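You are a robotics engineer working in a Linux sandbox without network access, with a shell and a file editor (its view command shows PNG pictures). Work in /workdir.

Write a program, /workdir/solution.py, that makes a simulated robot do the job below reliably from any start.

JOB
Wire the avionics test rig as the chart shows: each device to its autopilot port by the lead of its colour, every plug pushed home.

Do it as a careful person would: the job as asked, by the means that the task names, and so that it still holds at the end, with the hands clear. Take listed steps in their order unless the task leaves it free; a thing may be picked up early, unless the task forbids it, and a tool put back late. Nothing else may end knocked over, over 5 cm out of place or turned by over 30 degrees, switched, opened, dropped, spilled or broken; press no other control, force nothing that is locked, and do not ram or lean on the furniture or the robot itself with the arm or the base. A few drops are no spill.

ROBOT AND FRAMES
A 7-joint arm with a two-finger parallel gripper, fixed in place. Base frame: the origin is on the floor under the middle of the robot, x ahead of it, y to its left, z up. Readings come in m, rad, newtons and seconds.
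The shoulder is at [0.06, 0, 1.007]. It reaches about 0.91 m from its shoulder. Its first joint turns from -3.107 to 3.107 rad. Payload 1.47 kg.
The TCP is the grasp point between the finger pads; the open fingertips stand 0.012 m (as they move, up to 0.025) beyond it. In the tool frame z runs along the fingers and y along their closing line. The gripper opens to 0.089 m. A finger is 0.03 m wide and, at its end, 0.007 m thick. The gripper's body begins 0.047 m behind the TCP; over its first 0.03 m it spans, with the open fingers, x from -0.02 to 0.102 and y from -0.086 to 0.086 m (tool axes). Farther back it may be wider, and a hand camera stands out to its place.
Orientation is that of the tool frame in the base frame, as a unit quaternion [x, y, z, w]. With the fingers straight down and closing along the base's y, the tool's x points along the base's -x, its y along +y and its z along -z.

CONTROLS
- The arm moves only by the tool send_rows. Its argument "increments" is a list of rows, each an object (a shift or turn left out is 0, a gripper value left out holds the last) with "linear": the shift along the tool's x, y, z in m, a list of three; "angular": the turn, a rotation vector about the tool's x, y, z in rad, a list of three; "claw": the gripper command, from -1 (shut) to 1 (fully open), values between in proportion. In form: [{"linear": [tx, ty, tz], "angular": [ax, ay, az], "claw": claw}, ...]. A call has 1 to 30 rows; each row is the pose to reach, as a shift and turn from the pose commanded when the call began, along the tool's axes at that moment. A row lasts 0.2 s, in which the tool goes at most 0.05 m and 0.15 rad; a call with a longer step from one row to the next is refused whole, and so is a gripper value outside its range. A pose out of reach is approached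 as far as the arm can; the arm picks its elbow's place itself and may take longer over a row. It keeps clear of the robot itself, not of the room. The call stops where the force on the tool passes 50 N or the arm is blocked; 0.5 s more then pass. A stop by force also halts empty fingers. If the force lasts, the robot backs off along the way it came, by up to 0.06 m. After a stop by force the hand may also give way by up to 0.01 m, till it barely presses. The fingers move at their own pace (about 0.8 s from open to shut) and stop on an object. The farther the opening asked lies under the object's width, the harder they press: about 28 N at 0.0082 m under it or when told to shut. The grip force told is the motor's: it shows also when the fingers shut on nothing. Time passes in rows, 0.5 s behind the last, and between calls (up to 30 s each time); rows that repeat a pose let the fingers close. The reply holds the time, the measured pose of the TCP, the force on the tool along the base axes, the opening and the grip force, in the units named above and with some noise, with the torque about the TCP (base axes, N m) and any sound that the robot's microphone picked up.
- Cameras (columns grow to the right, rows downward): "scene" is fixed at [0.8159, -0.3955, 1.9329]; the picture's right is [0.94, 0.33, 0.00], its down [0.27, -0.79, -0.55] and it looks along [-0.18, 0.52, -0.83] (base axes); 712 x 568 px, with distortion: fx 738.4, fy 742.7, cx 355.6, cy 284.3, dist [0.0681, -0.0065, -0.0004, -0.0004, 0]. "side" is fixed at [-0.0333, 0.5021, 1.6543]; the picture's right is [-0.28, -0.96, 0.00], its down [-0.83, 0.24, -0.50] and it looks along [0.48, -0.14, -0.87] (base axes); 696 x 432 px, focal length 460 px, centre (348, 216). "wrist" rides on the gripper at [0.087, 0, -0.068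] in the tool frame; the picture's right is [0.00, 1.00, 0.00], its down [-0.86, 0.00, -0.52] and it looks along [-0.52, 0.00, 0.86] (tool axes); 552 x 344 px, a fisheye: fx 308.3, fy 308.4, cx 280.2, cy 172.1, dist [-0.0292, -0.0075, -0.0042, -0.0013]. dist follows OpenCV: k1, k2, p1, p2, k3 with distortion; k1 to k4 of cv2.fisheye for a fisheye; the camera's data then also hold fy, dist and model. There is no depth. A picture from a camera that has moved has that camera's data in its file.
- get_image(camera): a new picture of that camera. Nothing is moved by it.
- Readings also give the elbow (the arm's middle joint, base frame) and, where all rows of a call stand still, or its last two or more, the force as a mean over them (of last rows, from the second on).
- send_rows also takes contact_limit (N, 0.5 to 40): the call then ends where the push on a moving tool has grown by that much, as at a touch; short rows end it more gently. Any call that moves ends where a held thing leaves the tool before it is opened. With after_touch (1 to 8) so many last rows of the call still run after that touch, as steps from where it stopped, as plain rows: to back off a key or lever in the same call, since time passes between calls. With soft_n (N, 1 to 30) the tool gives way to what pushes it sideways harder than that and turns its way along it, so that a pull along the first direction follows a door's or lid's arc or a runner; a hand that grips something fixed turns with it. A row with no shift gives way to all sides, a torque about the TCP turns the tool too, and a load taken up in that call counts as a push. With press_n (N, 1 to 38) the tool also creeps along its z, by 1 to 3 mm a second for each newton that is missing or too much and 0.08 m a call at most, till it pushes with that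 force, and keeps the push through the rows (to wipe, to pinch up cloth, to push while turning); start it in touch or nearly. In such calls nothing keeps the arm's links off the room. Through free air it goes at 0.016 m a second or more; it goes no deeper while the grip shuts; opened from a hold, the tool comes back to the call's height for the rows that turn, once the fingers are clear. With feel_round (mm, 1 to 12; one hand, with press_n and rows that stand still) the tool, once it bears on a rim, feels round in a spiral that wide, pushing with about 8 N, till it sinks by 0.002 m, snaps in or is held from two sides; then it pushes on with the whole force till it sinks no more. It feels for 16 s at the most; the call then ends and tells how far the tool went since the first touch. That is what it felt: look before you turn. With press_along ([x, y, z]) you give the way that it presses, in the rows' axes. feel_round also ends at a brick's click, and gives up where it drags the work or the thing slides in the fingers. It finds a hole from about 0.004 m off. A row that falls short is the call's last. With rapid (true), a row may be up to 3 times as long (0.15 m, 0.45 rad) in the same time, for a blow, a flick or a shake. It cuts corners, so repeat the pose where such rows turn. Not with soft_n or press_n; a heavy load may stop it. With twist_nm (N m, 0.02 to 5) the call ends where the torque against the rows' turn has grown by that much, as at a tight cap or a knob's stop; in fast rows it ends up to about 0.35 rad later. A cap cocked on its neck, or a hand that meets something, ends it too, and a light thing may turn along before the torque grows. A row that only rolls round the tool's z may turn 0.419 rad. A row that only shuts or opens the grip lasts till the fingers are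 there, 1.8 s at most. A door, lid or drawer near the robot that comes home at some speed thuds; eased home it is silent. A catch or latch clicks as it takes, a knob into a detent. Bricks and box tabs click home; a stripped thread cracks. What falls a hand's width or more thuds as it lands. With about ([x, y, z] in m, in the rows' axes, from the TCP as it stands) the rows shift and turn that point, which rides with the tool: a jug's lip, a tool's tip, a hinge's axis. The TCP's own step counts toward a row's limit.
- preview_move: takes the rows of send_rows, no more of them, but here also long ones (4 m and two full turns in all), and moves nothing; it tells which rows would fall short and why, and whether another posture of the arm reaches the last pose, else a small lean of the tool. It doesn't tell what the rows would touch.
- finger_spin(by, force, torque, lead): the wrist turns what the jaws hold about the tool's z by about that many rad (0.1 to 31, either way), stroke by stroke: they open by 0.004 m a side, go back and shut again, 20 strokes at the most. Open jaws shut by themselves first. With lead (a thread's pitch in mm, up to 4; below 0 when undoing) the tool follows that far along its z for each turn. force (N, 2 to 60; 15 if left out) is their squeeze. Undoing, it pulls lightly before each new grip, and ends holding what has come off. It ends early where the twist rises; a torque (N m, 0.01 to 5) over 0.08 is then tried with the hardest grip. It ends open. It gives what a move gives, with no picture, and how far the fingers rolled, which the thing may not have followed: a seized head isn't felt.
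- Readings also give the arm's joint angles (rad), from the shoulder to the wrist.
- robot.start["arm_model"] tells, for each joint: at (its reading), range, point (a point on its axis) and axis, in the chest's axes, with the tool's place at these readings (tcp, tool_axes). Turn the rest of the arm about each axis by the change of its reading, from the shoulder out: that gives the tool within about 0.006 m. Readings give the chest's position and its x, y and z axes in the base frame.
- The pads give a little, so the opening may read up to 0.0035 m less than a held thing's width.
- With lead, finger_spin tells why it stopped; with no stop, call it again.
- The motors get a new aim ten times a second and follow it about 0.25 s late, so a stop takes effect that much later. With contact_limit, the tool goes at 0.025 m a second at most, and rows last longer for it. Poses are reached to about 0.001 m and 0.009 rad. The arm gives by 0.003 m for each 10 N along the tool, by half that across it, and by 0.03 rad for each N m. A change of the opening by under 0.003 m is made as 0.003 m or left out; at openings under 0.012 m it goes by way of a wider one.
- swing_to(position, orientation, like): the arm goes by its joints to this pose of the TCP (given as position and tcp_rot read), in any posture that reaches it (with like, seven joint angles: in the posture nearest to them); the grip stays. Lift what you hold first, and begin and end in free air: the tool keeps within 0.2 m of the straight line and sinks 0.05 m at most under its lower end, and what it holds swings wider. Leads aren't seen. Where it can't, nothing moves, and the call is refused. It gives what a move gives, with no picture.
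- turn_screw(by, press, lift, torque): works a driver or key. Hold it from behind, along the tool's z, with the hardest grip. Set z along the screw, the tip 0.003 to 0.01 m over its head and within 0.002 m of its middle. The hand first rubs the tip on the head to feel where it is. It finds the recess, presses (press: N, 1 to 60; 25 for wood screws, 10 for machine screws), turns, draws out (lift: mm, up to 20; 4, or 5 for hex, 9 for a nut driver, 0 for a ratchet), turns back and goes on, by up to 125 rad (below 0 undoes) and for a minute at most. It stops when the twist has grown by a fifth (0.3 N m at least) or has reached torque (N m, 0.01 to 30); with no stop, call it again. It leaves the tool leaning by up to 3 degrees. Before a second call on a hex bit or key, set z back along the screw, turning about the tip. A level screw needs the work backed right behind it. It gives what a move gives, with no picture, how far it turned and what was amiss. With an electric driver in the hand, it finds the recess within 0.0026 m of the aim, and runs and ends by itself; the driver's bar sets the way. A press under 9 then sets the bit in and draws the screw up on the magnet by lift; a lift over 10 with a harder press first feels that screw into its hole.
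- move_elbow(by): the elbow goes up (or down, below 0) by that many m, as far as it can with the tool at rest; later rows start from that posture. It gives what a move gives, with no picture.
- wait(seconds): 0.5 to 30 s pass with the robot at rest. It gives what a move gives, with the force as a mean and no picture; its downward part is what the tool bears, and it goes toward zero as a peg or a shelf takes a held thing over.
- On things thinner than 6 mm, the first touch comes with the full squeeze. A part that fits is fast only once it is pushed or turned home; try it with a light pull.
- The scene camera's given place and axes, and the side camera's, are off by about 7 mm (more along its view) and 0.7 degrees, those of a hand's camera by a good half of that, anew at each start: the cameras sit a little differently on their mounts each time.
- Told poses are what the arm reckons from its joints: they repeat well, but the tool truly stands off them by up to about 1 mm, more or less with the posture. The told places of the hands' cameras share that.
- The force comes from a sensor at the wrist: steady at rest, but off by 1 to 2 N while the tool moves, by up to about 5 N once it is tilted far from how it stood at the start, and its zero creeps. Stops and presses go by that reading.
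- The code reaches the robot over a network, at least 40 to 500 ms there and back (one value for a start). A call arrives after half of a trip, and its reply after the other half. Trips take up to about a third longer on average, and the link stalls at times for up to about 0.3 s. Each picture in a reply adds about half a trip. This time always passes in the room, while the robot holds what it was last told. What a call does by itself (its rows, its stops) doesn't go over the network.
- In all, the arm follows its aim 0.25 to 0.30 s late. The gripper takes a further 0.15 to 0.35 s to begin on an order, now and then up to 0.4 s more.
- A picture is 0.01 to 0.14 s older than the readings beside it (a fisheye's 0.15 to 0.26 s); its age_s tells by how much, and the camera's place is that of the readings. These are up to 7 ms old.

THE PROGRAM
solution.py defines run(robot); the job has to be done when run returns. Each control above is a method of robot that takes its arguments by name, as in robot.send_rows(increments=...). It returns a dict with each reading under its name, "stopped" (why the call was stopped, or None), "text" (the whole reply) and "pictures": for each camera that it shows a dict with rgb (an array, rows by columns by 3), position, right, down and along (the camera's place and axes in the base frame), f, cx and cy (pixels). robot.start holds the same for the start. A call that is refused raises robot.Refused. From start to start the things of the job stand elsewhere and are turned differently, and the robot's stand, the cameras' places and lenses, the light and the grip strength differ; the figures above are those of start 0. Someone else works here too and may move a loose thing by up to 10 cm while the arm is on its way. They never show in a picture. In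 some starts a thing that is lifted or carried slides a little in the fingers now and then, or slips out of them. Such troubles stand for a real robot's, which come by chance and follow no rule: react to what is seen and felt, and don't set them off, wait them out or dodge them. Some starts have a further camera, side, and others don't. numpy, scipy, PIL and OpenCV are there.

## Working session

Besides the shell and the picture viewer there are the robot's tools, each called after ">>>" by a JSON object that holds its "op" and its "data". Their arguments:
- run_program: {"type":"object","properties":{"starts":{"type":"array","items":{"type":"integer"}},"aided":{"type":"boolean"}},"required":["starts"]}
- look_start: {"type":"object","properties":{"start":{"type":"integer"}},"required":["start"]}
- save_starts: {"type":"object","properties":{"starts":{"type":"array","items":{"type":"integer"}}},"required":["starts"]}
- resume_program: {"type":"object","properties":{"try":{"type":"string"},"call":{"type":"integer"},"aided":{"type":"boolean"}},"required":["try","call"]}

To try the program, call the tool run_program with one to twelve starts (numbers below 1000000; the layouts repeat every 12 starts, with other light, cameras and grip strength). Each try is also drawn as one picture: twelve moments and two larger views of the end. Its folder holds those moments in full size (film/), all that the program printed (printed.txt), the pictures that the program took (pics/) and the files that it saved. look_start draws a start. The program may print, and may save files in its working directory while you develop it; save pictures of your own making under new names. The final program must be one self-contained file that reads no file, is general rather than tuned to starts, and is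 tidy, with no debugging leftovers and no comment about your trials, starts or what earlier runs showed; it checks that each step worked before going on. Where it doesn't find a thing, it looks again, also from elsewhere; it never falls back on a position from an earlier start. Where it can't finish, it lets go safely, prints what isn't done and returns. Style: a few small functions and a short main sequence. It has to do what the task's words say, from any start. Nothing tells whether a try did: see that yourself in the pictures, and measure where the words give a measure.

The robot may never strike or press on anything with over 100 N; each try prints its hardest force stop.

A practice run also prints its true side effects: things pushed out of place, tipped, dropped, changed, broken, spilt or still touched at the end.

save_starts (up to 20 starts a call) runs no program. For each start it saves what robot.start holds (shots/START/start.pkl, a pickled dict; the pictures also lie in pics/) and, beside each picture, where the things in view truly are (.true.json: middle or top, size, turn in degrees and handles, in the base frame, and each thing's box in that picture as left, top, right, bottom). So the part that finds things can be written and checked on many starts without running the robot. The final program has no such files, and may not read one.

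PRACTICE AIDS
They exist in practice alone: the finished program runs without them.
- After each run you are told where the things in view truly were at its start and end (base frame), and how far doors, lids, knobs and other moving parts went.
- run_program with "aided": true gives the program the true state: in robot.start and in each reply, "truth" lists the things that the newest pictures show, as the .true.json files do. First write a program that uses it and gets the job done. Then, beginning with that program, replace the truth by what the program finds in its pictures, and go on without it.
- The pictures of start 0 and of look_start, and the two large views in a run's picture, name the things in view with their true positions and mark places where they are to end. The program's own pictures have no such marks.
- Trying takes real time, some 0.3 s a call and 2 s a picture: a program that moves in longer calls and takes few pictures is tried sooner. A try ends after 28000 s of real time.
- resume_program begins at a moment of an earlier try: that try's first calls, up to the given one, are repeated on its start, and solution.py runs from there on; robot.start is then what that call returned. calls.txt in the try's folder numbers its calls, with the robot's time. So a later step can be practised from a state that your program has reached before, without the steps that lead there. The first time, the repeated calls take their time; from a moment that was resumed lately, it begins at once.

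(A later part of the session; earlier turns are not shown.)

>>> {"op": "run_program", "data": {"starts": [84,85,86,87,88,89,90,91,92,93,94,95], "aided": false}}

```text
start 84: the program ran to its end; ended at 843 s after 313 calls; force stops 0; side effects: none; picture: runs/033_start84/film.png
truly, at the start (base frame, m): orange lead middle [0.664, 0.128, 0.732]; orange plug middle [0.542, 0.259, 0.736], turned 43.0 degrees; orange plug middle [0.785, -0.004, 0.736], turned -137.0 degrees; yellow lead middle [0.671, 0.258, 0.732]; yellow plug middle [0.568, 0.404, 0.736], turned 35.0 degrees; yellow plug middle [0.775, 0.112, 0.736], turned -145.0 degrees; purple lead middle [0.618, 0.115, 0.732]; purple plug middle [0.493, 0.245, 0.736], turned 44.0 degrees; purple plug middle [0.741, -0.014, 0.736], turned -136.0 degrees; white lead middle [0.365, 0.435, 0.732]; white plug middle [0.24, 0.564, 0.736], turned 44.0 degrees; white plug middle [0.49, 0.307, 0.736], turned -136.0 degrees; blue lead middle [0.291, 0.455, 0.732]; blue plug middle [0.172, 0.588, 0.736], turned 42.0 degrees; blue plug middle [0.411, 0.321, 0.736], turned -138.0 degrees; green lead middle [0.481, 0.444, 0.732]
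truly, at the end (base frame, m): orange lead middle [0.378, 0.495, 0.744]; orange plug middle [0.355, 0.631, 0.76], turned -45.0 degrees; orange plug middle [0.512, 0.474, 0.76], turned -45.0 degrees; yellow lead middle [0.428, 0.453, 0.743]; yellow plug middle [0.394, 0.592, 0.76], turned -44.0 degrees; yellow plug middle [0.563, 0.423, 0.76], turned -45.0 degrees; purple lead middle [0.417, 0.439, 0.744]; purple plug middle [0.433, 0.553, 0.76], turned -45.0 degrees; purple plug middle [0.537, 0.449, 0.76], turned -45.0 degrees; white lead middle [0.482, 0.387, 0.742]; white plug middle [0.472, 0.514, 0.76], turned -45.0 degrees; white plug middle [0.614, 0.372, 0.76], turned -45.0 degrees; blue lead middle [0.58, 0.279, 0.745]; blue plug middle [0.589, 0.397, 0.76], turned -45.0 degrees; blue plug middle [0.705, 0.28, 0.76], turned -45.0 degrees; green lead middle [0.632, 0.228, 0.742]
All leads are plugged in.

start 85: the program ran to its end; ended at 881 s after 346 calls; force stops 0; side effects: none; picture: runs/033_start85/film.png
truly, at the start (base frame, m): orange lead middle [0.748, 0.13, 0.732]; orange plug middle [0.61, 0.245, 0.736], turned 50.0 degrees; orange plug middle [0.886, 0.016, 0.736], turned -130.0 degrees; yellow lead middle [0.669, 0.095, 0.732]; yellow plug middle [0.549, 0.228, 0.736], turned 42.0 degrees; yellow plug middle [0.79, -0.037, 0.736], turned -138.0 degrees; purple lead middle [0.616, 0.04, 0.732]; purple plug middle [0.48, 0.158, 0.736], turned 49.0 degrees; purple plug middle [0.751, -0.077, 0.736], turned -131.0 degrees; white lead middle [0.334, 0.381, 0.732]; white plug middle [0.208, 0.508, 0.736], turned 45.0 degrees; white plug middle [0.461, 0.254, 0.736], turned -135.0 degrees; blue lead middle [0.295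, 0.363, 0.732]; blue plug middle [0.166, 0.487, 0.736], turned 46.0 degrees; blue plug middle [0.424, 0.238, 0.736], turned -134.0 degrees; green lead middle [0.453, 0.432, 0.732]
truly, at the end (base frame, m): orange lead middle [0.38, 0.425, 0.742]; orange plug middle [0.355, 0.56, 0.76], turned -44.0 degrees; orange plug middle [0.512, 0.403, 0.76], turned -45.0 degrees; yellow lead middle [0.428, 0.382, 0.744]; yellow plug middle [0.394, 0.521, 0.76], turned -45.0 degrees; yellow plug middle [0.563, 0.352, 0.76], turned -46.0 degrees; purple lead middle [0.417, 0.369, 0.745]; purple plug middle [0.433, 0.483, 0.76], turned -45.0 degrees; purple plug middle [0.537, 0.378, 0.76], turned -45.0 degrees; white lead middle [0.481, 0.316, 0.744]; white plug middle [0.472, 0.443, 0.76], turned -45.0 degrees; white plug middle [0.614, 0.301, 0.76], turned -46.0 degrees; blue lead middle [0.579, 0.209, 0.746]; blue plug middle [0.588, 0.326, 0.761], turned -45.0 degrees; blue plug middle [0.705, 0.21, 0.76], turned -45.0 degrees; green lead middle [0.638, 0.153, 0.743]
All leads are plugged in.

start 86: the program ran to its end; ended at 769 s after 365 calls; force stops 0; side effects: none; picture: runs/033_start86/film.png
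truly, at the start (base frame, m): orange lead middle [0.556, -0.276, 0.732]; orange plug middle [0.552, -0.096, 0.736], turned 1.0 degrees; orange plug middle [0.559, -0.455, 0.736], turned -179.0 degrees; yellow lead middle [0.673, -0.239, 0.732]; yellow plug middle [0.671, -0.059, 0.736], turned 1.0 degrees; yellow plug middle [0.675, -0.418, 0.736], turned -179.0 degrees; purple lead middle [0.51, -0.283, 0.732]; purple plug middle [0.509, -0.104, 0.736], turned 0.0 degrees; purple plug middle [0.511, -0.462, 0.736], turned -180.0 degrees; white lead middle [0.641, 0.12, 0.733]; white plug middle [0.675, 0.296, 0.736], turned -11.0 degrees; white plug middle [0.607, -0.056, 0.736], turned 169.0 degrees; blue lead middle [0.548, 0.179, 0.733]; blue plug middle [0.544, 0.357, 0.736], turned 0.0 degrees; blue plug middle [0.549, 0.001, 0.736], turned 178.0 degrees; green lead middle [0.645, 0.19, 0.733]
truly, at the end (base frame, m): orange lead middle [0.618, 0.183, 0.744]; orange plug middle [0.697, 0.295, 0.76], turned -90.0 degrees; orange plug middle [0.697, 0.074, 0.76], turned -91.0 degrees; yellow lead middle [0.623, 0.117, 0.743]; yellow plug middle [0.697, 0.24, 0.76], turned -90.0 degrees; yellow plug middle [0.697, 0.001, 0.76], turned -90.0 degrees; purple lead middle [0.604, 0.11, 0.743]; purple plug middle [0.696, 0.185, 0.76], turned -89.0 degrees; purple plug middle [0.697, 0.037, 0.76], turned -89.0 degrees; white lead middle [0.624, 0.032, 0.743]; white plug middle [0.697, 0.13, 0.76], turned -90.0 degrees; white plug middle [0.697, -0.071, 0.76], turned -90.0 degrees; blue lead middle [0.607, -0.112, 0.746]; blue plug middle [0.696, -0.035, 0.761], turned -90.0 degrees; blue plug middle [0.697, -0.2, 0.76], turned -90.0 degrees; green lead middle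 [0.606, -0.19, 0.743]
All leads are plugged in.

start 87: the program ran to its end; ended at 722 s after 344 calls; force stops 0; side effects: none; picture: runs/033_start87/film.png
truly, at the start (base frame, m): orange lead middle [0.413, -0.257, 0.732]; orange plug middle [0.414, -0.078, 0.736], turned 0.0 degrees; orange plug middle [0.412, -0.436, 0.736], turned 180.0 degrees; yellow lead middle [0.507, -0.279, 0.732]; yellow plug middle [0.481, -0.102, 0.736], turned 8.0 degrees; yellow plug middle [0.532, -0.457, 0.736], turned -172.0 degrees; purple lead middle [0.362, -0.265, 0.732]; purple plug middle [0.357, -0.085, 0.736], turned 2.0 degrees; purple plug middle [0.367, -0.444, 0.736], turned -178.0 degrees; white lead middle [0.414, 0.195, 0.732]; white plug middle [0.422, 0.374, 0.736], turned -3.0 degrees; white plug middle [0.406, 0.016, 0.736], turned 177.0 degrees; blue lead middle [0.352, 0.163, 0.732]; blue plug middle [0.358, 0.342, 0.736], turned -2.0 degrees; blue plug middle [0.346, -0.017, 0.736], turned 178.0 degrees; green lead middle [0.532, 0.086, 0.732]
truly, at the end (base frame, m): orange lead middle [0.468, 0.183, 0.744]; orange plug middle [0.547, 0.295, 0.76], turned -89.0 degrees; orange plug middle [0.547, 0.073, 0.76], turned -90.0 degrees; yellow lead middle [0.474, 0.118, 0.743]; yellow plug middle [0.547, 0.24, 0.76], turned -90.0 degrees; yellow plug middle [0.547, 0.001, 0.76], turned -91.0 degrees; purple lead middle [0.455, 0.116, 0.745]; purple plug middle [0.546, 0.185, 0.76], turned -90.0 degrees; purple plug middle [0.547, 0.037, 0.76], turned -90.0 degrees; white lead middle [0.463, 0.033, 0.744]; white plug middle [0.547, 0.13, 0.76], turned -90.0 degrees; white plug middle [0.547, -0.071, 0.76], turned -91.0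 degrees; blue lead middle [0.457, -0.113, 0.746]; blue plug middle [0.547, -0.035, 0.761], turned -90.0 degrees; blue plug middle [0.547, -0.2, 0.76], turned -90.0 degrees; green lead middle [0.458, -0.186, 0.742]
All leads are plugged in.

start 88: the program ran to its end; ended at 916 s after 397 calls; force stops 0; side effects: none; picture: runs/033_start88/film.png
truly, at the start (base frame, m): orange lead middle [0.504, -0.21, 0.732]; orange plug middle [0.506, -0.031, 0.736], turned -1.0 degrees; orange plug middle [0.502, -0.389, 0.736], turned 179.0 degrees; yellow lead middle [0.638, -0.21, 0.732]; yellow plug middle [0.649, -0.031, 0.736], turned -3.0 degrees; yellow plug middle [0.628, -0.389, 0.736], turned 177.0 degrees; purple lead middle [0.456, -0.221, 0.732]; purple plug middle [0.454, -0.041, 0.736], turned 1.0 degrees; purple plug middle [0.458, -0.4, 0.736], turned -179.0 degrees; white lead middle [0.518, 0.242, 0.732]; white plug middle [0.516, 0.421, 0.736], turned 0.0 degrees; white plug middle [0.519, 0.063, 0.736], turned -180.0 degrees; blue lead middle [0.458, 0.197, 0.732]; blue plug middle [0.446, 0.376, 0.736], turned 4.0 degrees; blue plug middle [0.471, 0.018, 0.736], turned -176.0 degrees; green lead middle [0.64, 0.232, 0.732]
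truly, at the end (base frame, m): orange lead middle [0.568, 0.233, 0.744]; orange plug middle [0.647, 0.345, 0.76], turned -89.0 degrees; orange plug middle [0.647, 0.124, 0.76], turned -90.0 degrees; yellow lead middle [0.573, 0.167, 0.743]; yellow plug middle [0.646, 0.29, 0.76], turned -89.0 degrees; yellow plug middle [0.647, 0.051, 0.76], turned -90.0 degrees; purple lead middle [0.555, 0.167, 0.744]; purple plug middle [0.647, 0.236, 0.76], turned -90.0 degrees; purple plug middle [0.646, 0.088, 0.76], turned -90.0 degrees; white lead middle [0.564, 0.083, 0.743]; white plug middle [0.647, 0.18, 0.76], turned -90.0 degrees; white plug middle [0.647, -0.021, 0.76], turned -91.0 degrees; blue lead middle [0.557, -0.062, 0.745]; blue plug middle [0.647, 0.015, 0.76], turned -90.0 degrees; blue plug middle [0.647, -0.15, 0.76], turned -90.0 degrees; green lead middle [0.559, -0.135, 0.742]
All leads are plugged in.

start 89: the program ran to its end; ended at 1396 s after 707 calls; force stops 0; side effects: none; picture: runs/033_start89/film.png
truly, at the start (base frame, m): orange lead middle [0.419, -0.172, 0.732]; orange plug middle [0.419, 0.008, 0.736], turned 0.0 degrees; orange plug middle [0.42, -0.351, 0.736], turned -180.0 degrees; yellow lead middle [0.482, -0.165, 0.732]; yellow plug middle [0.489, 0.014, 0.736], turned -2.0 degrees; yellow plug middle [0.475, -0.344, 0.736], turned 178.0 degrees; purple lead middle [0.357, -0.157, 0.732]; purple plug middle [0.36, 0.022, 0.736], turned -1.0 degrees; purple plug middle [0.354, -0.336, 0.736], turned 179.0 degrees; white lead middle [0.418, 0.287, 0.732]; white plug middle [0.419, 0.466, 0.736], turned 0.0 degrees; white plug middle [0.417, 0.107, 0.736], turned 180.0 degrees; blue lead middle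 [0.346, 0.287, 0.732]; blue plug middle [0.345, 0.466, 0.736], turned 0.0 degrees; blue plug middle [0.347, 0.108, 0.736], turned -180.0 degrees; green lead middle [0.519, 0.268, 0.732]
truly, at the end (base frame, m): orange lead middle [0.467, 0.284, 0.747]; orange plug middle [0.547, 0.395, 0.76], turned -90.0 degrees; orange plug middle [0.547, 0.173, 0.76], turned -90.0 degrees; yellow lead middle [0.474, 0.216, 0.743]; yellow plug middle [0.547, 0.34, 0.76], turned -89.0 degrees; yellow plug middle [0.546, 0.102, 0.76], turned -90.0 degrees; purple lead middle [0.456, 0.216, 0.744]; purple plug middle [0.547, 0.285, 0.76], turned -90.0 degrees; purple plug middle [0.547, 0.137, 0.76], turned -90.0 degrees; white lead middle [0.464, 0.132, 0.743]; white plug middle [0.547, 0.23, 0.76], turned -90.0 degrees; white plug middle [0.547, 0.029, 0.76], turned -91.0 degrees; blue lead middle [0.458, -0.011, 0.745]; blue plug middle [0.547, 0.065, 0.76], turned -90.0 degrees; blue plug middle [0.547, -0.1, 0.76], turned -90.0 degrees; green lead middle [0.457, -0.092, 0.743]
the plug has slipped out of the fingers
the plug has slipped out of the fingers
the red plug is hemmed in
the orange plug is not seen where it was
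the orange plug is not seen where it was
the orange plug is not seen where it was
the orange plug is not seen where it was
something is in the fingers' way
All leads are plugged in.

start 90: the program ran to its end; ended at 753 s after 355 calls; force stops 0; side effects: none; picture: runs/033_start90/film.png
truly, at the start (base frame, m): orange lead middle [0.177, -0.541, 0.732]; orange plug middle [0.302, -0.412, 0.736], turned -44.0 degrees; orange plug middle [0.053, -0.669, 0.736], turned 136.0 degrees; yellow lead middle [0.238, -0.643, 0.732]; yellow plug middle [0.371, -0.523, 0.736], turned -48.0 degrees; yellow plug middle [0.104, -0.763, 0.736], turned 132.0 degrees; purple lead middle [0.139, -0.52, 0.732]; purple plug middle [0.261, -0.388, 0.736], turned -43.0 degrees; purple plug middle [0.018, -0.651, 0.736], turned 137.0 degrees; white lead middle [0.478, -0.237, 0.732]; white plug middle [0.603, -0.108, 0.736], turned -44.0 degrees; white plug middle [0.353, -0.365, 0.736], turned 136.0 degrees; blue lead middle [0.47, -0.182, 0.732]; blue plug middle [0.593, -0.052, 0.736], turned -43.0 degrees; blue plug middle [0.347, -0.313, 0.736], turned 137.0 degrees; green lead middle [0.606, -0.305, 0.732]
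truly, at the end (base frame, m): orange lead middle [0.531, -0.272, 0.745]; orange plug middle [0.666, -0.249, 0.76], turned -135.0 degrees; orange plug middle [0.509, -0.406, 0.761], turned -135.0 degrees; yellow lead middle [0.489, -0.322, 0.743]; yellow plug middle [0.627, -0.288, 0.76], turned -134.0 degrees; yellow plug middle [0.458, -0.457, 0.76], turned -136.0 degrees; purple lead middle [0.475, -0.311, 0.745]; purple plug middle [0.588, -0.327, 0.76], turned -135.0 degrees; purple plug middle [0.484, -0.431, 0.76], turned -135.0 degrees; white lead middle [0.422, -0.376, 0.743]; white plug middle [0.549, -0.366, 0.76], turned -135.0 degrees; white plug middle [0.407, -0.508, 0.759], turned -135.0 degrees; blue lead middle [0.317, -0.472, 0.745]; blue plug middle [0.433, -0.483, 0.76], turned -135.0 degrees; blue plug middle [0.316, -0.599, 0.76], turned -135.0 degrees; green lead middle [0.282, -0.524, 0.742]
All leads are plugged in.

start 91: the program ran to its end; ended at 896 s after 418 calls; force stops 0; side effects: none; picture: runs/033_start91/film.png
truly, at the start (base frame, m): orange lead middle [0.599, 0.128, 0.732]; orange plug middle [0.471, 0.253, 0.736], turned 45.0 degrees; orange plug middle [0.726, 0.002, 0.736], turned -135.0 degrees; yellow lead middle [0.683, 0.231, 0.732]; yellow plug middle [0.544, 0.355, 0.736], turned 52.0 degrees; yellow plug middle [0.828, 0.136, 0.736], turned -128.0 degrees; purple lead middle [0.555, 0.109, 0.732]; purple plug middle [0.425, 0.233, 0.736], turned 46.0 degrees; purple plug middle [0.684, -0.015, 0.736], turned -134.0 degrees; white lead middle [0.277, 0.452, 0.732]; white plug middle [0.151, 0.58, 0.736], turned 45.0 degrees; white plug middle [0.403, 0.325, 0.736], turned -135.0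 degrees; blue lead middle [0.223, 0.431, 0.732]; blue plug middle [0.107, 0.567, 0.736], turned 41.0 degrees; blue plug middle [0.341, 0.295, 0.736], turned -139.0 degrees; green lead middle [0.403, 0.458, 0.732]
truly, at the end (base frame, m): orange lead middle [0.308, 0.495, 0.745]; orange plug middle [0.284, 0.63, 0.76], turned -44.0 degrees; orange plug middle [0.441, 0.474, 0.76], turned -45.0 degrees; yellow lead middle [0.371, 0.45, 0.743]; yellow plug middle [0.323, 0.592, 0.76], turned -45.0 degrees; yellow plug middle [0.492, 0.423, 0.76], turned -45.0 degrees; purple lead middle [0.346, 0.439, 0.745]; purple plug middle [0.362, 0.553, 0.76], turned -45.0 degrees; purple plug middle [0.467, 0.448, 0.76], turned -45.0 degrees; white lead middle [0.411, 0.386, 0.743]; white plug middle [0.4, 0.513, 0.76], turned -45.0 degrees; white plug middle [0.543, 0.372, 0.76], turned -45.0 degrees; blue lead middle [0.509, 0.279, 0.745]; blue plug middle [0.518, 0.397, 0.76], turned -45.0 degrees; blue plug middle [0.635, 0.281, 0.76], turned -45.0 degrees; green lead middle [0.561, 0.232, 0.743]
All leads are plugged in.

start 92: the program ran to its end; ended at 765 s after 359 calls; force stops 0; side effects: none; picture: runs/033_start92/film.png
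truly, at the start (base frame, m): orange lead middle [0.56, -0.268, 0.732]; orange plug middle [0.568, -0.089, 0.736], turned -3.0 degrees; orange plug middle [0.552, -0.447, 0.736], turned 177.0 degrees; yellow lead middle [0.7, -0.284, 0.732]; yellow plug middle [0.688, -0.102, 0.736], turned 8.0 degrees; yellow plug middle [0.738, -0.457, 0.736], turned -172.0 degrees; purple lead middle [0.506, -0.288, 0.732]; purple plug middle [0.497, -0.109, 0.736], turned 3.0 degrees; purple plug middle [0.516, -0.467, 0.736], turned -177.0 degrees; white lead middle [0.563, 0.177, 0.732]; white plug middle [0.562, 0.356, 0.736], turned 0.0 degrees; white plug middle [0.565, -0.002, 0.736], turned -180.0 degrees; blue lead middle [0.498, 0.193, 0.732]; blue plug middle [0.498, 0.372, 0.736], turned 0.0 degrees; blue plug middle [0.498, 0.014, 0.736], turned 180.0 degrees; green lead middle [0.687, 0.203, 0.732]
truly, at the end (base frame, m): orange lead middle [0.618, 0.183, 0.744]; orange plug middle [0.697, 0.295, 0.76], turned -90.0 degrees; orange plug middle [0.697, 0.074, 0.76], turned -90.0 degrees; yellow lead middle [0.624, 0.11, 0.743]; yellow plug middle [0.696, 0.24, 0.76], turned -88.0 degrees; yellow plug middle [0.696, 0.002, 0.76], turned -92.0 degrees; purple lead middle [0.605, 0.116, 0.745]; purple plug middle [0.697, 0.186, 0.76], turned -90.0 degrees; purple plug middle [0.697, 0.037, 0.76], turned -90.0 degrees; white lead middle [0.614, 0.032, 0.744]; white plug middle [0.697, 0.13, 0.76], turned -90.0 degrees; white plug middle [0.697, -0.071, 0.76], turned -90.0 degrees; blue lead middle [0.607, -0.111, 0.745]; blue plug middle [0.696, -0.035, 0.761], turned -90.0 degrees; blue plug middle [0.697, -0.2, 0.76], turned -90.0 degrees; green lead middle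 [0.611, -0.181, 0.744]
All leads are plugged in.

start 93: the program ran to its end; ended at 845 s after 367 calls; force stops 0; side effects: none; picture: runs/033_start93/film.png
truly, at the start (base frame, m): orange lead middle [0.553, -0.273, 0.732]; orange plug middle [0.55, -0.093, 0.736], turned 1.0 degrees; orange plug middle [0.556, -0.452, 0.736], turned -179.0 degrees; yellow lead middle [0.631, -0.244, 0.732]; yellow plug middle [0.666, -0.068, 0.736], turned -11.0 degrees; yellow plug middle [0.597, -0.42, 0.736], turned 169.0 degrees; purple lead middle [0.515, -0.249, 0.732]; purple plug middle [0.51, -0.069, 0.736], turned 2.0 degrees; purple plug middle [0.521, -0.428, 0.736], turned -178.0 degrees; white lead middle [0.561, 0.187, 0.732]; white plug middle [0.558, 0.366, 0.736], turned 1.0 degrees; white plug middle [0.564, 0.008, 0.736], turned -179.0 degrees; blue lead middle [0.559, 0.116, 0.737]; blue plug middle [0.539, 0.295, 0.736], turned 8.0 degrees; blue plug middle [0.59, -0.059, 0.736], turned -172.0 degrees; green lead middle [0.672, 0.211, 0.732]
truly, at the end (base frame, m): orange lead middle [0.617, 0.182, 0.746]; orange plug middle [0.697, 0.295, 0.76], turned -90.0 degrees; orange plug middle [0.697, 0.073, 0.76], turned -90.0 degrees; yellow lead middle [0.623, 0.119, 0.743]; yellow plug middle [0.697, 0.24, 0.76], turned -90.0 degrees; yellow plug middle [0.697, 0.001, 0.76], turned -90.0 degrees; purple lead middle [0.606, 0.113, 0.743]; purple plug middle [0.697, 0.185, 0.76], turned -90.0 degrees; purple plug middle [0.697, 0.037, 0.76], turned -90.0 degrees; white lead middle [0.613, 0.03, 0.746]; white plug middle [0.697, 0.13, 0.76], turned -90.0 degrees; white plug middle [0.697, -0.071, 0.76], turned -90.0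 degrees; blue lead middle [0.608, -0.116, 0.748]; blue plug middle [0.696, -0.035, 0.76], turned -90.0 degrees; blue plug middle [0.697, -0.2, 0.76], turned -90.0 degrees; green lead middle [0.609, -0.18, 0.742]
All leads are plugged in.

start 94: the program ran to its end; ended at 776 s after 369 calls; force stops 0; side effects: none; picture: runs/033_start94/film.png
truly, at the start (base frame, m): orange lead middle [0.219, -0.5, 0.732]; orange plug middle [0.377, -0.414, 0.736], turned -61.0 degrees; orange plug middle [0.062, -0.585, 0.736], turned 119.0 degrees; yellow lead middle [0.216, -0.504, 0.733]; yellow plug middle [0.323, -0.376, 0.736], turned -58.0 degrees; yellow plug middle [0.114, -0.636, 0.736], turned 123.0 degrees; purple lead middle [0.166, -0.418, 0.732]; purple plug middle [0.298, -0.297, 0.736], turned -48.0 degrees; purple plug middle [0.034, -0.539, 0.736], turned 132.0 degrees; white lead middle [0.514, -0.149, 0.732]; white plug middle [0.64, -0.022, 0.736], turned -45.0 degrees; white plug middle [0.387, -0.275, 0.736], turned 135.0 degrees; blue lead middle [0.48, -0.124, 0.732]; blue plug middle [0.6, 0.009, 0.736], turned -42.0 degrees; blue plug middle [0.36, -0.257, 0.736], turned 138.0 degrees; green lead middle [0.571, -0.219, 0.732]
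truly, at the end (base frame, m): orange lead middle [0.531, -0.201, 0.743]; orange plug middle [0.666, -0.178, 0.76], turned -135.0 degrees; orange plug middle [0.509, -0.335, 0.761], turned -135.0 degrees; yellow lead middle [0.493, -0.254, 0.745]; yellow plug middle [0.627, -0.217, 0.76], turned -135.0 degrees; yellow plug middle [0.458, -0.386, 0.76], turned -136.0 degrees; purple lead middle [0.475, -0.239, 0.745]; purple plug middle [0.589, -0.256, 0.76], turned -135.0 degrees; purple plug middle [0.483, -0.36, 0.76], turned -135.0 degrees; white lead middle [0.422, -0.305, 0.743]; white plug middle [0.55, -0.295, 0.76], turned -135.0 degrees; white plug middle [0.407, -0.437, 0.76], turned -135.0 degrees; blue lead middle [0.313, -0.404, 0.746]; blue plug middle [0.433, -0.412, 0.76], turned -135.0 degrees; blue plug middle [0.316, -0.529, 0.76], turned -135.0 degrees; green lead middle [0.263, -0.455, 0.742]
All leads are plugged in.

start 95: the program ran to its end; ended at 788 s after 343 calls; force stops 0; side effects: none; picture: runs/033_start95/film.png
truly, at the start (base frame, m): orange lead middle [0.514, -0.248, 0.732]; orange plug middle [0.518, -0.069, 0.736], turned -1.0 degrees; orange plug middle [0.509, -0.427, 0.736], turned 179.0 degrees; yellow lead middle [0.619, -0.259, 0.732]; yellow plug middle [0.614, -0.079, 0.736], turned 2.0 degrees; yellow plug middle [0.625, -0.438, 0.736], turned -178.0 degrees; purple lead middle [0.459, -0.288, 0.732]; purple plug middle [0.465, -0.109, 0.736], turned -2.0 degrees; purple plug middle [0.452, -0.467, 0.736], turned 178.0 degrees; white lead middle [0.516, 0.198, 0.732]; white plug middle [0.52, 0.377, 0.736], turned -1.0 degrees; white plug middle [0.511, 0.019, 0.736], turned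 179.0 degrees; blue lead middle [0.473, 0.154, 0.732]; blue plug middle [0.472, 0.333, 0.736], turned 0.0 degrees; blue plug middle [0.474, -0.025, 0.736], turned -180.0 degrees; green lead middle [0.622, 0.175, 0.732]
truly, at the end (base frame, m): orange lead middle [0.568, 0.181, 0.744]; orange plug middle [0.647, 0.295, 0.76], turned -89.0 degrees; orange plug middle [0.647, 0.073, 0.76], turned -90.0 degrees; yellow lead middle [0.573, 0.119, 0.743]; yellow plug middle [0.647, 0.24, 0.76], turned -89.0 degrees; yellow plug middle [0.647, 0.001, 0.76], turned -91.0 degrees; purple lead middle [0.555, 0.117, 0.745]; purple plug middle [0.647, 0.185, 0.76], turned -90.0 degrees; purple plug middle [0.647, 0.037, 0.76], turned -90.0 degrees; white lead middle [0.564, 0.032, 0.744]; white plug middle [0.647, 0.13, 0.76], turned -90.0 degrees; white plug middle [0.647, -0.071, 0.76], turned -90.0 degrees; blue lead middle [0.56, -0.105, 0.745]; blue plug middle [0.647, -0.035, 0.76], turned -90.0 degrees; blue plug middle [0.647, -0.2, 0.76], turned -90.0 degrees; green lead middle [0.561, -0.183, 0.742]
All leads are plugged in.
```

```bash
cd /workdir; cmp solution.py dev/sol_v13.py && echo same; ls runs | grep ^033; ls runs/033_start84; ls runs/033_start84/pics | tail -8; wc solution.py
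```

```text
same
033_start84
033_start85
033_start86
033_start87
033_start88
033_start89
033_start90
033_start91
033_start92
033_start93
033_start94
033_start95
calls.txt
film
film.png
pics
printed.txt
solution.py
341_wrist.json
341_wrist.png
344_wrist.json
344_wrist.png
352_wrist.json
352_wrist.png
361_wrist.json
361_wrist.png
  986  6527 49648 solution.py
```

```bash
cd /workdir; cat solution.py | head -420
```

```text
"""Wires the avionics test rig: each device to its autopilot port by the lead of its colour.

All planning is in the rig's frame: the origin is on the table under the mouth of port 4, x points
into the rig, y to the left and z up. A hand pose is (x, y, z, yaw, tilt); yaw is the way a held
plug points, and the fingers are tilted that way.
"""
from collections import namedtuple
from contextlib import suppress
from functools import lru_cache
from itertools import permutations

import cv2
import numpy as np
from numpy.lib.stride_tricks import sliding_window_view
from scipy.ndimage import gaussian_filter1d, maximum_filter
from scipy.optimize import differential_evolution, least_squares
from scipy.spatial.transform import Rotation

DEG = np.pi / 180
CHART = {"orange": ("AILERON", "1"), "yellow": ("ELEVATOR", "3"), "purple": ("RUDDER", "2"),
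         "white": ("MOTOR", "5"), "blue": ("RADIO", "4"), "green": ("COMPASS", "7"), "red": ("POWER", "6")}
HUES = {"red": 358, "orange": 24, "yellow": 54, "green": 138, "blue": 215, "purple": 275}

# The rig, the leads and the fingers, in m.
DEVICES = {"AILERON": 0.33, "ELEVATOR": 0.275, "RUDDER": 0.22, "MOTOR": 0.165,
           "RADIO": -0.165, "COMPASS": -0.23, "POWER": -0.305}
PORTS = {str(n): 0.036 * (4 - n) for n in range(1, 8)}
SOCKETS = {**DEVICES, **PORTS}
LABELS = [((0.0125, y, 0.0503), (0.0083, 0.024)) for y in DEVICES.values()] + \
         [((0.0168, y, 0.0553), (0.0115, 0.0115)) for y in PORTS.values()]
RIG_BOXES = [((-0.005, -0.385, 0), (0.2, 0.385, 0.009)), ((-0.001, -0.335, 0), (0.2, 0.36, 0.057))]
TABLE_HEIGHT, HOLE_HEIGHT, WORK_DEPTH = 0.73, 0.031, 0.235
HALF_LENGTH, HALF_WIDTH, PLUG_AXIS, TIP_LENGTH = 0.013, 0.008, 0.0065, 0.009
FINGER_LENGTH, FINGER_HALF_WIDTH, FULL_OPENING = 0.025, 0.015, 0.0889
FLAT_WIDTH = HALF_WIDTH + PLUG_AXIS
NOSE, LEAD_LENGTH, CARRY_HEIGHT, REACH = HALF_LENGTH + TIP_LENGTH, 0.36, 0.052, 0.635
LOOK_TILT, FORWARD, UP = 15 * DEG, np.array([1, 0, 0, 0, 0]), np.array([0, 0, 1, 0, 0])
SIGHTINGS = [(-0.07, 0, 0.26, 0, 15), (-0.07, 0, 0.2, -25, 15), (-0.07, 0.22, 0.12, 0, 10), (-0.04, 0.1, 0.11, -90, 15),
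             (-0.08, 0, 0.11, 0, 35), (-0.04, -0.1, 0.11, 90, 15), (-0.07, -0.2, 0.11, 0, 15)]
CELL, YAWS = 0.001, np.arange(-180, 180, 3) * DEG

Plug = namedtuple("Plug", "colour x y yaw score")
Grip = namedtuple("Grip", "plug pose")
Move = namedtuple("Move", "plug socket other aside")
Way = namedtuple("Way", "by_ends off")
PLUGGING_WAYS = [Way(False, 0), Way(False, -6)]
SHIFTING_WAYS = [Way(False, off) for off in (-13, 12, 18, 25)] + [Way(True, off) for off in range(-15, 16, 3)]
MADE_WAY, TUGGED = "made way", "tugged"


class Failed(Exception):
    """A step did not work."""


class Caught(Failed):
    """A lead or its plug is caught on another lead; the plug is best shifted before the next try."""


class Buried(Failed):
    """A plug cannot be got at; if that lasts, it has to be drawn out by its cord."""


class OnSide(Failed):
    """A plug lies on its narrow side; if that lasts, it has to be rolled over."""


class NoseUp(Failed):
    """A plug pointed too far upward in the fingers; it is best taken with more tilt."""


def heading(yaw):
    return np.array([np.cos(yaw), np.sin(yaw), 0.0])


def spin(yaw):
    return Rotation.from_euler("z", yaw).as_matrix()


def wrap(angle):
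    return (angle + np.pi) % (2 * np.pi) - np.pi


def grid(xs, ys, z):
    return np.stack(np.broadcast_arrays(xs[:, None], ys[None, :], z), -1)


STENCIL = grid(np.arange(-30, 31) * CELL, np.arange(-30, 31) * CELL, 0)


# ---------------------------------------------------------------- seeing

class View:
    """A picture with its camera placed in the rig's frame (x, y, z, yaw in the base frame)."""

    def __init__(self, picture, frame, mount=np.zeros(6)):
        self.picture = picture
        axes = Rotation.from_matrix(np.column_stack([picture[k] for k in ("right", "down", "along")]))
        self.place = spin(-frame[3]) @ (picture["position"] + axes.apply(mount[:3]) - frame[:3])
        self.axes = spin(-frame[3]) @ (axes * Rotation.from_rotvec(mount[3:])).as_matrix()

    def project(self, points):
        p, q = self.picture, (np.asarray(points) - self.place) @ self.axes
        k = p.get("dist", np.zeros(5))
        off = np.hypot(q[..., 0], q[..., 1]) + 1e-12
        angle = np.minimum(np.arctan2(off, q[..., 2]), 1.3)
        if p.get("model") == "fisheye":
            radius = angle * np.polyval([k[3], k[2], k[1], k[0], 1], angle ** 2)
        else:
            r = np.tan(np.minimum(angle, 1.0))
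            radius = r * np.polyval([k[4], k[1], k[0], 1], r ** 2)
        return q[..., :2] * (radius / off)[..., None] * (p["f"], p.get("fy", p["f"])) + (p["cx"], p["cy"])

    def sample(self, points):
        """The colours at a grid of points, and which of the points are in the picture."""
        rgb, uv = self.picture["rgb"], self.project(points).astype(np.float32)
        inside = ((uv > 1) & (uv < np.array(rgb.shape[1::-1]) - 2)).all(-1)
        return cv2.remap(rgb.astype(np.float32), uv[..., 0], uv[..., 1], cv2.INTER_LINEAR), inside

    def hidden(self, points, boxes):
        """Which points lie in or behind one of the boxes."""
        hit, ray = np.zeros(points.shape[:-1], bool), points - self.place + 1e-9
        for box in boxes:
            a, b = ((np.array(corner) - self.place) / ray for corner in box)
            hit |= np.minimum(a, b).max(-1) < np.minimum(np.maximum(a, b).min(-1), 1)
        return hit


def label_pattern(step):
    """Weights for the row of white labels on their dark boxes, and the part of the pattern that counts."""
    fine = grid(np.arange(-0.009, 0.045, CELL), np.arange(-0.345, 0.366, CELL), 0)
    white, known = np.zeros(fine.shape[:2]), abs(fine[..., 1]) < 0.13
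    for centre, half in LABELS:
        gap = abs(fine[..., :2] - centre[:2]) - half
        white[gap.max(-1) < 0] = 1
        known |= (gap[..., 1] < 0.005) & (fine[..., 0] < 0.026)
    return [cv2.resize(np.float32(a), None, fx=CELL / step, fy=CELL / step, interpolation=cv2.INTER_AREA)
            for a in ((white - white[known].mean()) * known, known)]


def match_rig(picture, frame, yaws, xs, ys, step):
    """Searches for the row of labels; gives the likely frames of the rig with their scores, the best first."""
    (pattern, known), view, matches = label_pattern(step), View(picture, frame), []
    for yaw in yaws:
        points = grid(np.arange(*xs, step), np.arange(*ys, step), 0.052) @ spin(yaw).T
        spots = cv2.morphologyEx(view.sample(points)[0].min(2), cv2.MORPH_TOPHAT, np.ones((1, int(0.066 / step))))
        mean, square = (cv2.matchTemplate(a, known, cv2.TM_CCORR) / known.sum() for a in (spots, spots ** 2))
        score = cv2.matchTemplate(spots, pattern, cv2.TM_CCORR) / np.sqrt(
            (square - mean ** 2 + 200) * known.sum() * (pattern ** 2).sum())
        for _ in range(3):
            i, j = np.unravel_index(score.argmax(), score.shape)
            origin = points[i, j] + spin(yaw) @ (0.008, 0.344, -0.052)
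            matches.append((score[i, j], np.r_[frame[:3] + spin(frame[3]) @ origin, frame[3] + yaw]))
            cv2.circle(score, (int(j), int(i)), int(0.08 / step), 0, -1)
    kept = []
    for score, found in sorted(matches, key=lambda match: -match[0]):
        if all(np.linalg.norm(found - other) > 0.08 for _, other in kept):
            kept.append((score, found))
    return kept


def find_label(view, centre, half, slack, step=0.0002):
    """The pixel of a label's middle, from its four edges; None where it is not plainly seen."""
    spans = [np.arange(-h - slack - 0.002, h + slack + 0.002, step) for h in half]
    rgb, inside = view.sample(grid(*spans, 0) + centre)
    ray = view.place - centre
    if not inside.all() or ray[2] / (ray @ ray) < 2.5:
        return None
    found, shifts = np.array(centre), np.arange(-slack, slack, 0.00005)
    for axis in (0, 1):
        band = np.compress(abs(spans[1 - axis]) < 0.8 * half[1 - axis], rgb.min(2), 1 - axis)
        profile = np.percentile(band, 80, 1 - axis)
        slope = gaussian_filter1d(profile / profile.max(), 3, order=1) / step
        rise, fall = (side * np.interp(shifts - side * half[axis], spans[axis], slope) for side in (1, -1))
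        best = np.argmax(rise + fall)
        if min(rise[best], fall[best]) < 100 or best in (0, len(shifts) - 1):
            return None
        found[axis] += shifts[best]
    return view.project(found)


def fit_rig(pictures, frame, mount, spread, slack):
    """Refines the rig's frame and the camera's mount, within their spread, so that the labels fit."""
    start = state = np.r_[frame, mount]
    for slack in (slack, 0.002):
        seen = []
        for picture in pictures:
            view = View(picture, state[:4], state[4:])
            pairs = [(centre, find_label(view, centre, half, slack)) for centre, half in LABELS]
            pairs = [pair for pair in pairs if pair[1] is not None]
            if pairs:
                seen.append((picture, *map(np.array, zip(*pairs))))
        if len(seen) < len(pictures):
            raise Failed("the rig's labels are not where they were")

        def misfit(change):
            s = start + change * spread
            errors = [View(picture, s[:4], s[4:]).project(centres) - pixels for picture, centres, pixels in seen]
            return np.r_[np.concatenate(errors).ravel() / 0.4, change]

        state = start + least_squares(misfit, (state - start) / spread, loss="soft_l1").x * spread
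    return state[:4], state[4:]


def colour_maps(view, points, boxes):
    """For a grid of points: how much each looks like each lead's colour, and like black."""
    rgb, seen = view.sample(points)
    seen &= ~view.hidden(points, boxes)
    table = np.percentile(rgb[seen & (points[..., 0] > -WORK_DEPTH)], 60, axis=0).astype(np.float32)
    hue, saturation, value = cv2.split(cv2.cvtColor(rgb / table, cv2.COLOR_RGB2HSV))
    vivid = np.clip((saturation - 0.2) / 0.2, 0, 1) * (value > 0.4) * seen
    nearest = np.argmin([abs(wrap((hue - h) * DEG)) for h in HUES.values()], 0)
    maps = {colour: vivid * (nearest == n) for n, colour in enumerate(HUES)}
    grey = np.where(seen & (value > 0.7) & (saturation < 0.2), 100 * (rgb / table).min(2), 100)
    ground = cv2.medianBlur(np.uint8(grey.clip(0, 255)), 61).astype(np.float32)
    headroom = np.clip(0.7 * (25500 / table.max() - ground), 4, 25)
    maps["white"] = np.clip((grey - ground) / headroom, 0, 1) * (grey != 100) * (value > 0.9)
    maps["black"] = np.clip((0.65 - value) / 0.35, 0, 1) * seen
    return maps


def patch(points, x, y, yaw, along, across):
    """How much of each grid cell lies in a rectangle, given by its spans along and across a heading."""
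    u, v, _ = np.moveaxis((points - (x, y, 0)) @ spin(yaw), -1, 0)
    margin = np.minimum(np.minimum(u - along[0], along[1] - u), np.minimum(v - across[0], across[1] - v))
    return np.clip(margin / CELL + 0.5, 0, 1)


@lru_cache(None)
def plug_patterns(colour):
    """For each yaw, weights for the maps of the colour, white and black: a plug's body, pale tip and strain relief."""
    length, width, patterns = HALF_LENGTH, HALF_WIDTH, []
    for yaw in YAWS:
        body, around, tip, relief = (patch(STENCIL, 0, 0, yaw, along, (-side, side)) for along, side in (
            ((-length, length), width), ((-length - 0.005, length + 0.005), width + 0.005),
            ((length, length + TIP_LENGTH), 0.005), ((-length - 0.006, -length), 0.003)))
        around = (around - body) * (1 - tip * (colour == "white"))
        body, around, tip, relief = (a / a.sum() for a in (body, around, tip, relief))
        patterns.append(np.stack([body - 0.8 * around, 0.25 * tip, 0.4 * (relief - tip)]).ravel())
    return np.float32(patterns)


def find_plugs(maps, points, colour):
    """The plugs of one colour in the maps, the plainest first."""
    layers = np.pad(np.float32([maps[colour], maps["white"], maps["black"]]), ((0, 0), (38, 38), (38, 38)))
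    mass, plugs = cv2.GaussianBlur(np.float32(maps[colour]), (0, 0), 5), []
    while mass.max() > 0.35 and len(plugs) < 25:
        i, j = np.unravel_index(mass.argmax(), mass.shape)
        windows = sliding_window_view(layers[:, i:i + 77, j:j + 77], (3, 61, 61)).reshape(17 * 17, -1)
        scores = plug_patterns(colour) @ windows.T
        n, di, dj = np.unravel_index(scores.argmax(), (len(YAWS), 17, 17))
        x, y = points[i, j, :2] + (np.array([di, dj]) - 8) * CELL
        plugs.append(Plug(colour, x, y, YAWS[n], scores.max()))
        cv2.circle(mass, (int(j), int(i)), 20, 0, -1)
    return distinct(plugs)


def distinct(plugs):
    """The plain ones of the plugs, each only once."""
    kept = []
    for plug in sorted(plugs, key=lambda p: -p.score):
        new = all(k.colour != plug.colour or apart(k, plug) > 0.02 for k in kept)
        if new and plug.score > 0.8 and plug.x > -WORK_DEPTH - 0.015:
            kept.append(plug)
    return kept


def apart(a, b):
    return np.hypot(a.x - b.x, a.y - b.y)


def plug_edges(colour):
    """For each edge of a plug seen from the front: points just outside it, just inside it, and amid its part."""
    side, top = (7.3, 3.1) if colour == "red" else (4.77, 1.7)
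    tip, body = (17, 0, top), (-4, 0, 6.5)
    edges = [((u, -v, w), (u, v, w), (out, 0, 0), part) for u, v, w, out, part in (
        (22.4, 3, top, 1, tip), (22.4, 3, -top, 1, tip), (13, 3, top, -1, tip), (-11.7, 5.5, 6.5, -1, body),
        (-21.7, 1, 1, -1, (-19.5, 0, 1)))]
    edges += [((u, out * v, w), (u + 4.5, out * v, w), (0, out, 0), part) for out in (1, -1)
              for u, v, w, part in ((16.5, side, top, tip), (7, 8.1, 5, body))]
    lines = [(np.linspace(a, b, 5), 0.4 * np.array(out), part) for a, b, out, part in edges]
    return np.array([[line + out, line - out, [part] * 5] for line, out, part in lines]) / 1000


def find_held_plug(view, colour, expected):
    """The middle and the upward pitch of the plug in the fingers, from its edges; in doubt, it is held level."""
    edges = plug_edges(colour)

    def misfit(guesses):
        turns = Rotation.from_euler("y", -guesses[3:].T).as_matrix()
        points = np.einsum("nij,kj->nki", turns, edges.reshape(-1, 3)) + (expected + guesses[:3].T)[:, None]
        rgb = view.sample(points)[0].reshape(-1, *edges.shape)
        outside, inside = np.moveaxis(np.linalg.norm(rgb[:, :, :2] - rgb[:, :, 2:], axis=-1).mean(-1), -1, 0)
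        contrast = np.log(20 + (outside - inside).clip(0))
        level = 1 / (1 + (guesses[2] / 0.0012) ** 2 + (guesses[3] / (1.5 * DEG)) ** 2)
        return -level - contrast[:, :2].max(1) - contrast[:, 2:].sum(1)

    bounds = [(-0.01, 0.01), (-0.003, 0.003), (-0.012, 0.018), (-20 * DEG, 30 * DEG)]
    best = differential_evolution(misfit, bounds, strategy="randtobest1bin", maxiter=70, popsize=80, tol=0, seed=0,
                                  polish=False, updating="deferred", vectorized=True).x
    return expected + best[:3], best[3]


def filled_sockets(view):
    """The sockets at whose mouth a plug of the right colour is seen."""
    points = grid(np.arange(-0.12, 0, CELL), np.arange(-0.35, 0.37, CELL), HOLE_HEIGHT + 0.006)
    maps = colour_maps(view, points, [])
    return {socket for colour, pair in CHART.items() for socket in pair if np.average(
        maps[colour], weights=patch(points, 0, SOCKETS[socket], 0, (-0.016, -0.004), (-0.005, 0.005))) > 0.5}


def cord_pieces(shares):
    """Numbers the unbroken pieces of cord in the map of a colour, leaving out plugs and specks."""
    mask = np.uint8(shares > 0.5)
    mask &= 1 - cv2.dilate(cv2.erode(mask, np.ones((8, 8))), np.ones((17, 17)))
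    _, pieces, stats, _ = cv2.connectedComponentsWithStats(mask)
    return pieces * (stats[pieces, cv2.CC_STAT_AREA] > 70) * (mask.sum() > 400)


def find_covers(views):
    """For each lead, the leads that lie across it. Where two cross more than once, the outermost crossing counts."""
    outermost = dict.fromkeys(permutations(CHART, 2), 0)
    for view in views:
        points = grid(np.arange(-WORK_DEPTH, 0, CELL), view.place[1] + np.arange(-0.15, 0.15, CELL), 0.003)
        cords = {colour: cord_pieces(shares) for colour, shares in colour_maps(view, points, RIG_BOXES).items()}
        for upper, lower in outermost:
            ends = cords[lower] * maximum_filter(cords[upper] > 0, 7)
            cut = (ends > 0) & (ends < maximum_filter(ends, 41))
            outermost[upper, lower] = abs(points[cut, 1]).max(initial=outermost[upper, lower])
    return {b: [a for a in CHART if a != b and outermost[a, b] > outermost[b, a]] for b in CHART}


class Table:
    """What one picture shows of the table: a map of each colour, and the loose plugs."""

    def __init__(self, view, xs, ys, seated):
        self.seated, self.points = set(seated), grid(np.arange(*xs, CELL), np.arange(*ys, CELL), PLUG_AXIS)
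        sockets = [((-0.036, SOCKETS[s] - 0.011, 0.022), (0, SOCKETS[s] + 0.011, 0.039)) for s in seated]
        self.maps = colour_maps(view, self.points, RIG_BOXES + sockets)
        self.plugs = [plug for colour in CHART if not self.seated.issuperset(CHART[colour])
                      for plug in find_plugs(self.maps, self.points, colour)]

    def cells(self, points):
        index = np.rint((points[..., :2] - self.points[0, 0, :2]) / CELL).astype(int)
        return tuple(np.moveaxis(index.clip(0, np.array(self.points.shape[:2]) - 1), -1, 0))

    def cord(self, colour):
        """The places (x, y) at which a lead's cord is seen."""
        return self.points[cord_pieces(self.maps[colour]) > 0][:, :2]

    def clutter(self, plug, points):
        """What is at these points besides the plug's own lead: tall things, low things, hanging cords, any cords."""
        x, y, cells = points[..., 0], points[..., 1], self.cells(points)
        low, tall = ((x > box[0][0]) & (y > box[0][1]) & (y < box[1][1]) for box in RIG_BOXES)
        for socket in self.seated:
            tall |= (x > -0.028) & (abs(y - SOCKETS[socket]) < HALF_WIDTH)
        for other in self.plugs:
            if other.colour != plug.colour or apart(other, plug) > 0.015:
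                low |= patch(points, other.x, other.y, other.yaw, (-0.018, 0.023), (-HALF_WIDTH, HALF_WIDTH)) > 0
        cords = {colour: self.maps[colour][cells] > 0.6 for colour in CHART if colour != plug.colour}
        if "white" in cords:
            cords["white"] &= patch(points, plug.x, plug.y, plug.yaw, (0.009, 0.027), (-0.01, 0.01)) == 0
        hanging = [cord & (x > -0.085) for colour, cord in cords.items() if self.seated.intersection(CHART[colour])]
        return tall, low, np.any(hanging + [np.zeros_like(low)], 0), np.any(list(cords.values()), 0)

    def crowding(self, plug, yaw, doubt):
        """For each point, how crowded the plug would be if it lay about there at this yaw."""
        tall, low, hanging, cords = self.clutter(plug, self.points)
        barred = cv2.dilate(np.uint8(tall), np.ones((41, 41))) | (self.points[..., 0] < -WORK_DEPTH)
        room, bed = (patch(STENCIL, 0, 0, yaw, (-0.026, 0.024), (-side, side)) for side in (0.024, 0.011))
        things = np.maximum(0.4 * barred, low | hanging)
        cost = cv2.filter2D(things, -1, room) + cv2.filter2D(0.5 * cords, -1, bed)
        return cv2.GaussianBlur(cost, (0, 0), doubt / CELL)

    def free_place(self, plug, x, y, yaw):
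        """A free place for the plug near a point, which does not stretch a lead that is plugged in."""
        xs, ys = self.points[..., 0], self.points[..., 1]
        cost = self.crowding(plug, yaw, 0.005) + 400 * np.hypot(xs - x, ys - y)
        for socket in self.seated.intersection(CHART.get(plug.colour, ())):
            cost += 1e4 * (np.hypot(xs, ys - SOCKETS[socket]) - max(0.29, np.hypot(x, y - SOCKETS[socket]))).clip(0)
        return self.points[np.unravel_index(cost.argmin(), cost.shape)][:2]


# ---------------------------------------------------------------- moving

class Hand:
    """Moves the tool through poses given in the rig's frame."""

    def __init__(self, robot):
        self.robot, self.frame, self.mount, self.floor = robot, None, np.zeros(6), 0
        self.shoulder = np.array(robot.start["chest position"]) + (0.06, 0, 0)
        self.sounds, self.snapped, self.pops, self.holding = "", set(), 0, False
        self.read(robot.start)

    def read(self, reply, goal=None):
        """Takes in a reply, and keeps track of the pose that the arm was last told, which its rows start from."""
        self.reply, self.opening, stopped = reply, reply["gripper_width"], reply.get("stopped")
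        position, turn = self.aim = np.array(reply["position"]), Rotation.from_quat(reply["tcp_rot"])
        self.sounds += str(reply.get("heard"))
        self.pops += str(reply.get("heard")).count("pop")
        if goal and not stopped:
            shift, twist = position - goal[0], (goal[1].inv() * turn).as_rotvec()
            if "out of reach" in reply["text"] and np.linalg.norm(shift) > 0.005:
                raise Failed("a pose is out of the arm's reach")
            if np.linalg.norm(shift) < 0.0015 and np.linalg.norm(twist) < 0.015:
                self.aim = goal[0] + 0.3 * shift, goal[1] * Rotation.from_rotvec(0.3 * twist)
        return stopped

    def to_base(self, pose):
        return (self.frame[:3] + spin(self.frame[3]) @ pose[:3],
                Rotation.from_euler("ZXY", [self.frame[3] + pose[3], np.pi, pose[4]]))

    def bearing(self, pose):
        x, y, _ = self.to_base(pose)[0] - self.shoulder
        return np.arctan2(y, x)

    def unwound(self, pose):
        """The same pose, with its yaw inside the range of the wrist."""
        ahead = self.bearing(pose) - self.frame[3]
        return np.r_[pose[:3], ahead + wrap(pose[3] - ahead), pose[4]]
```

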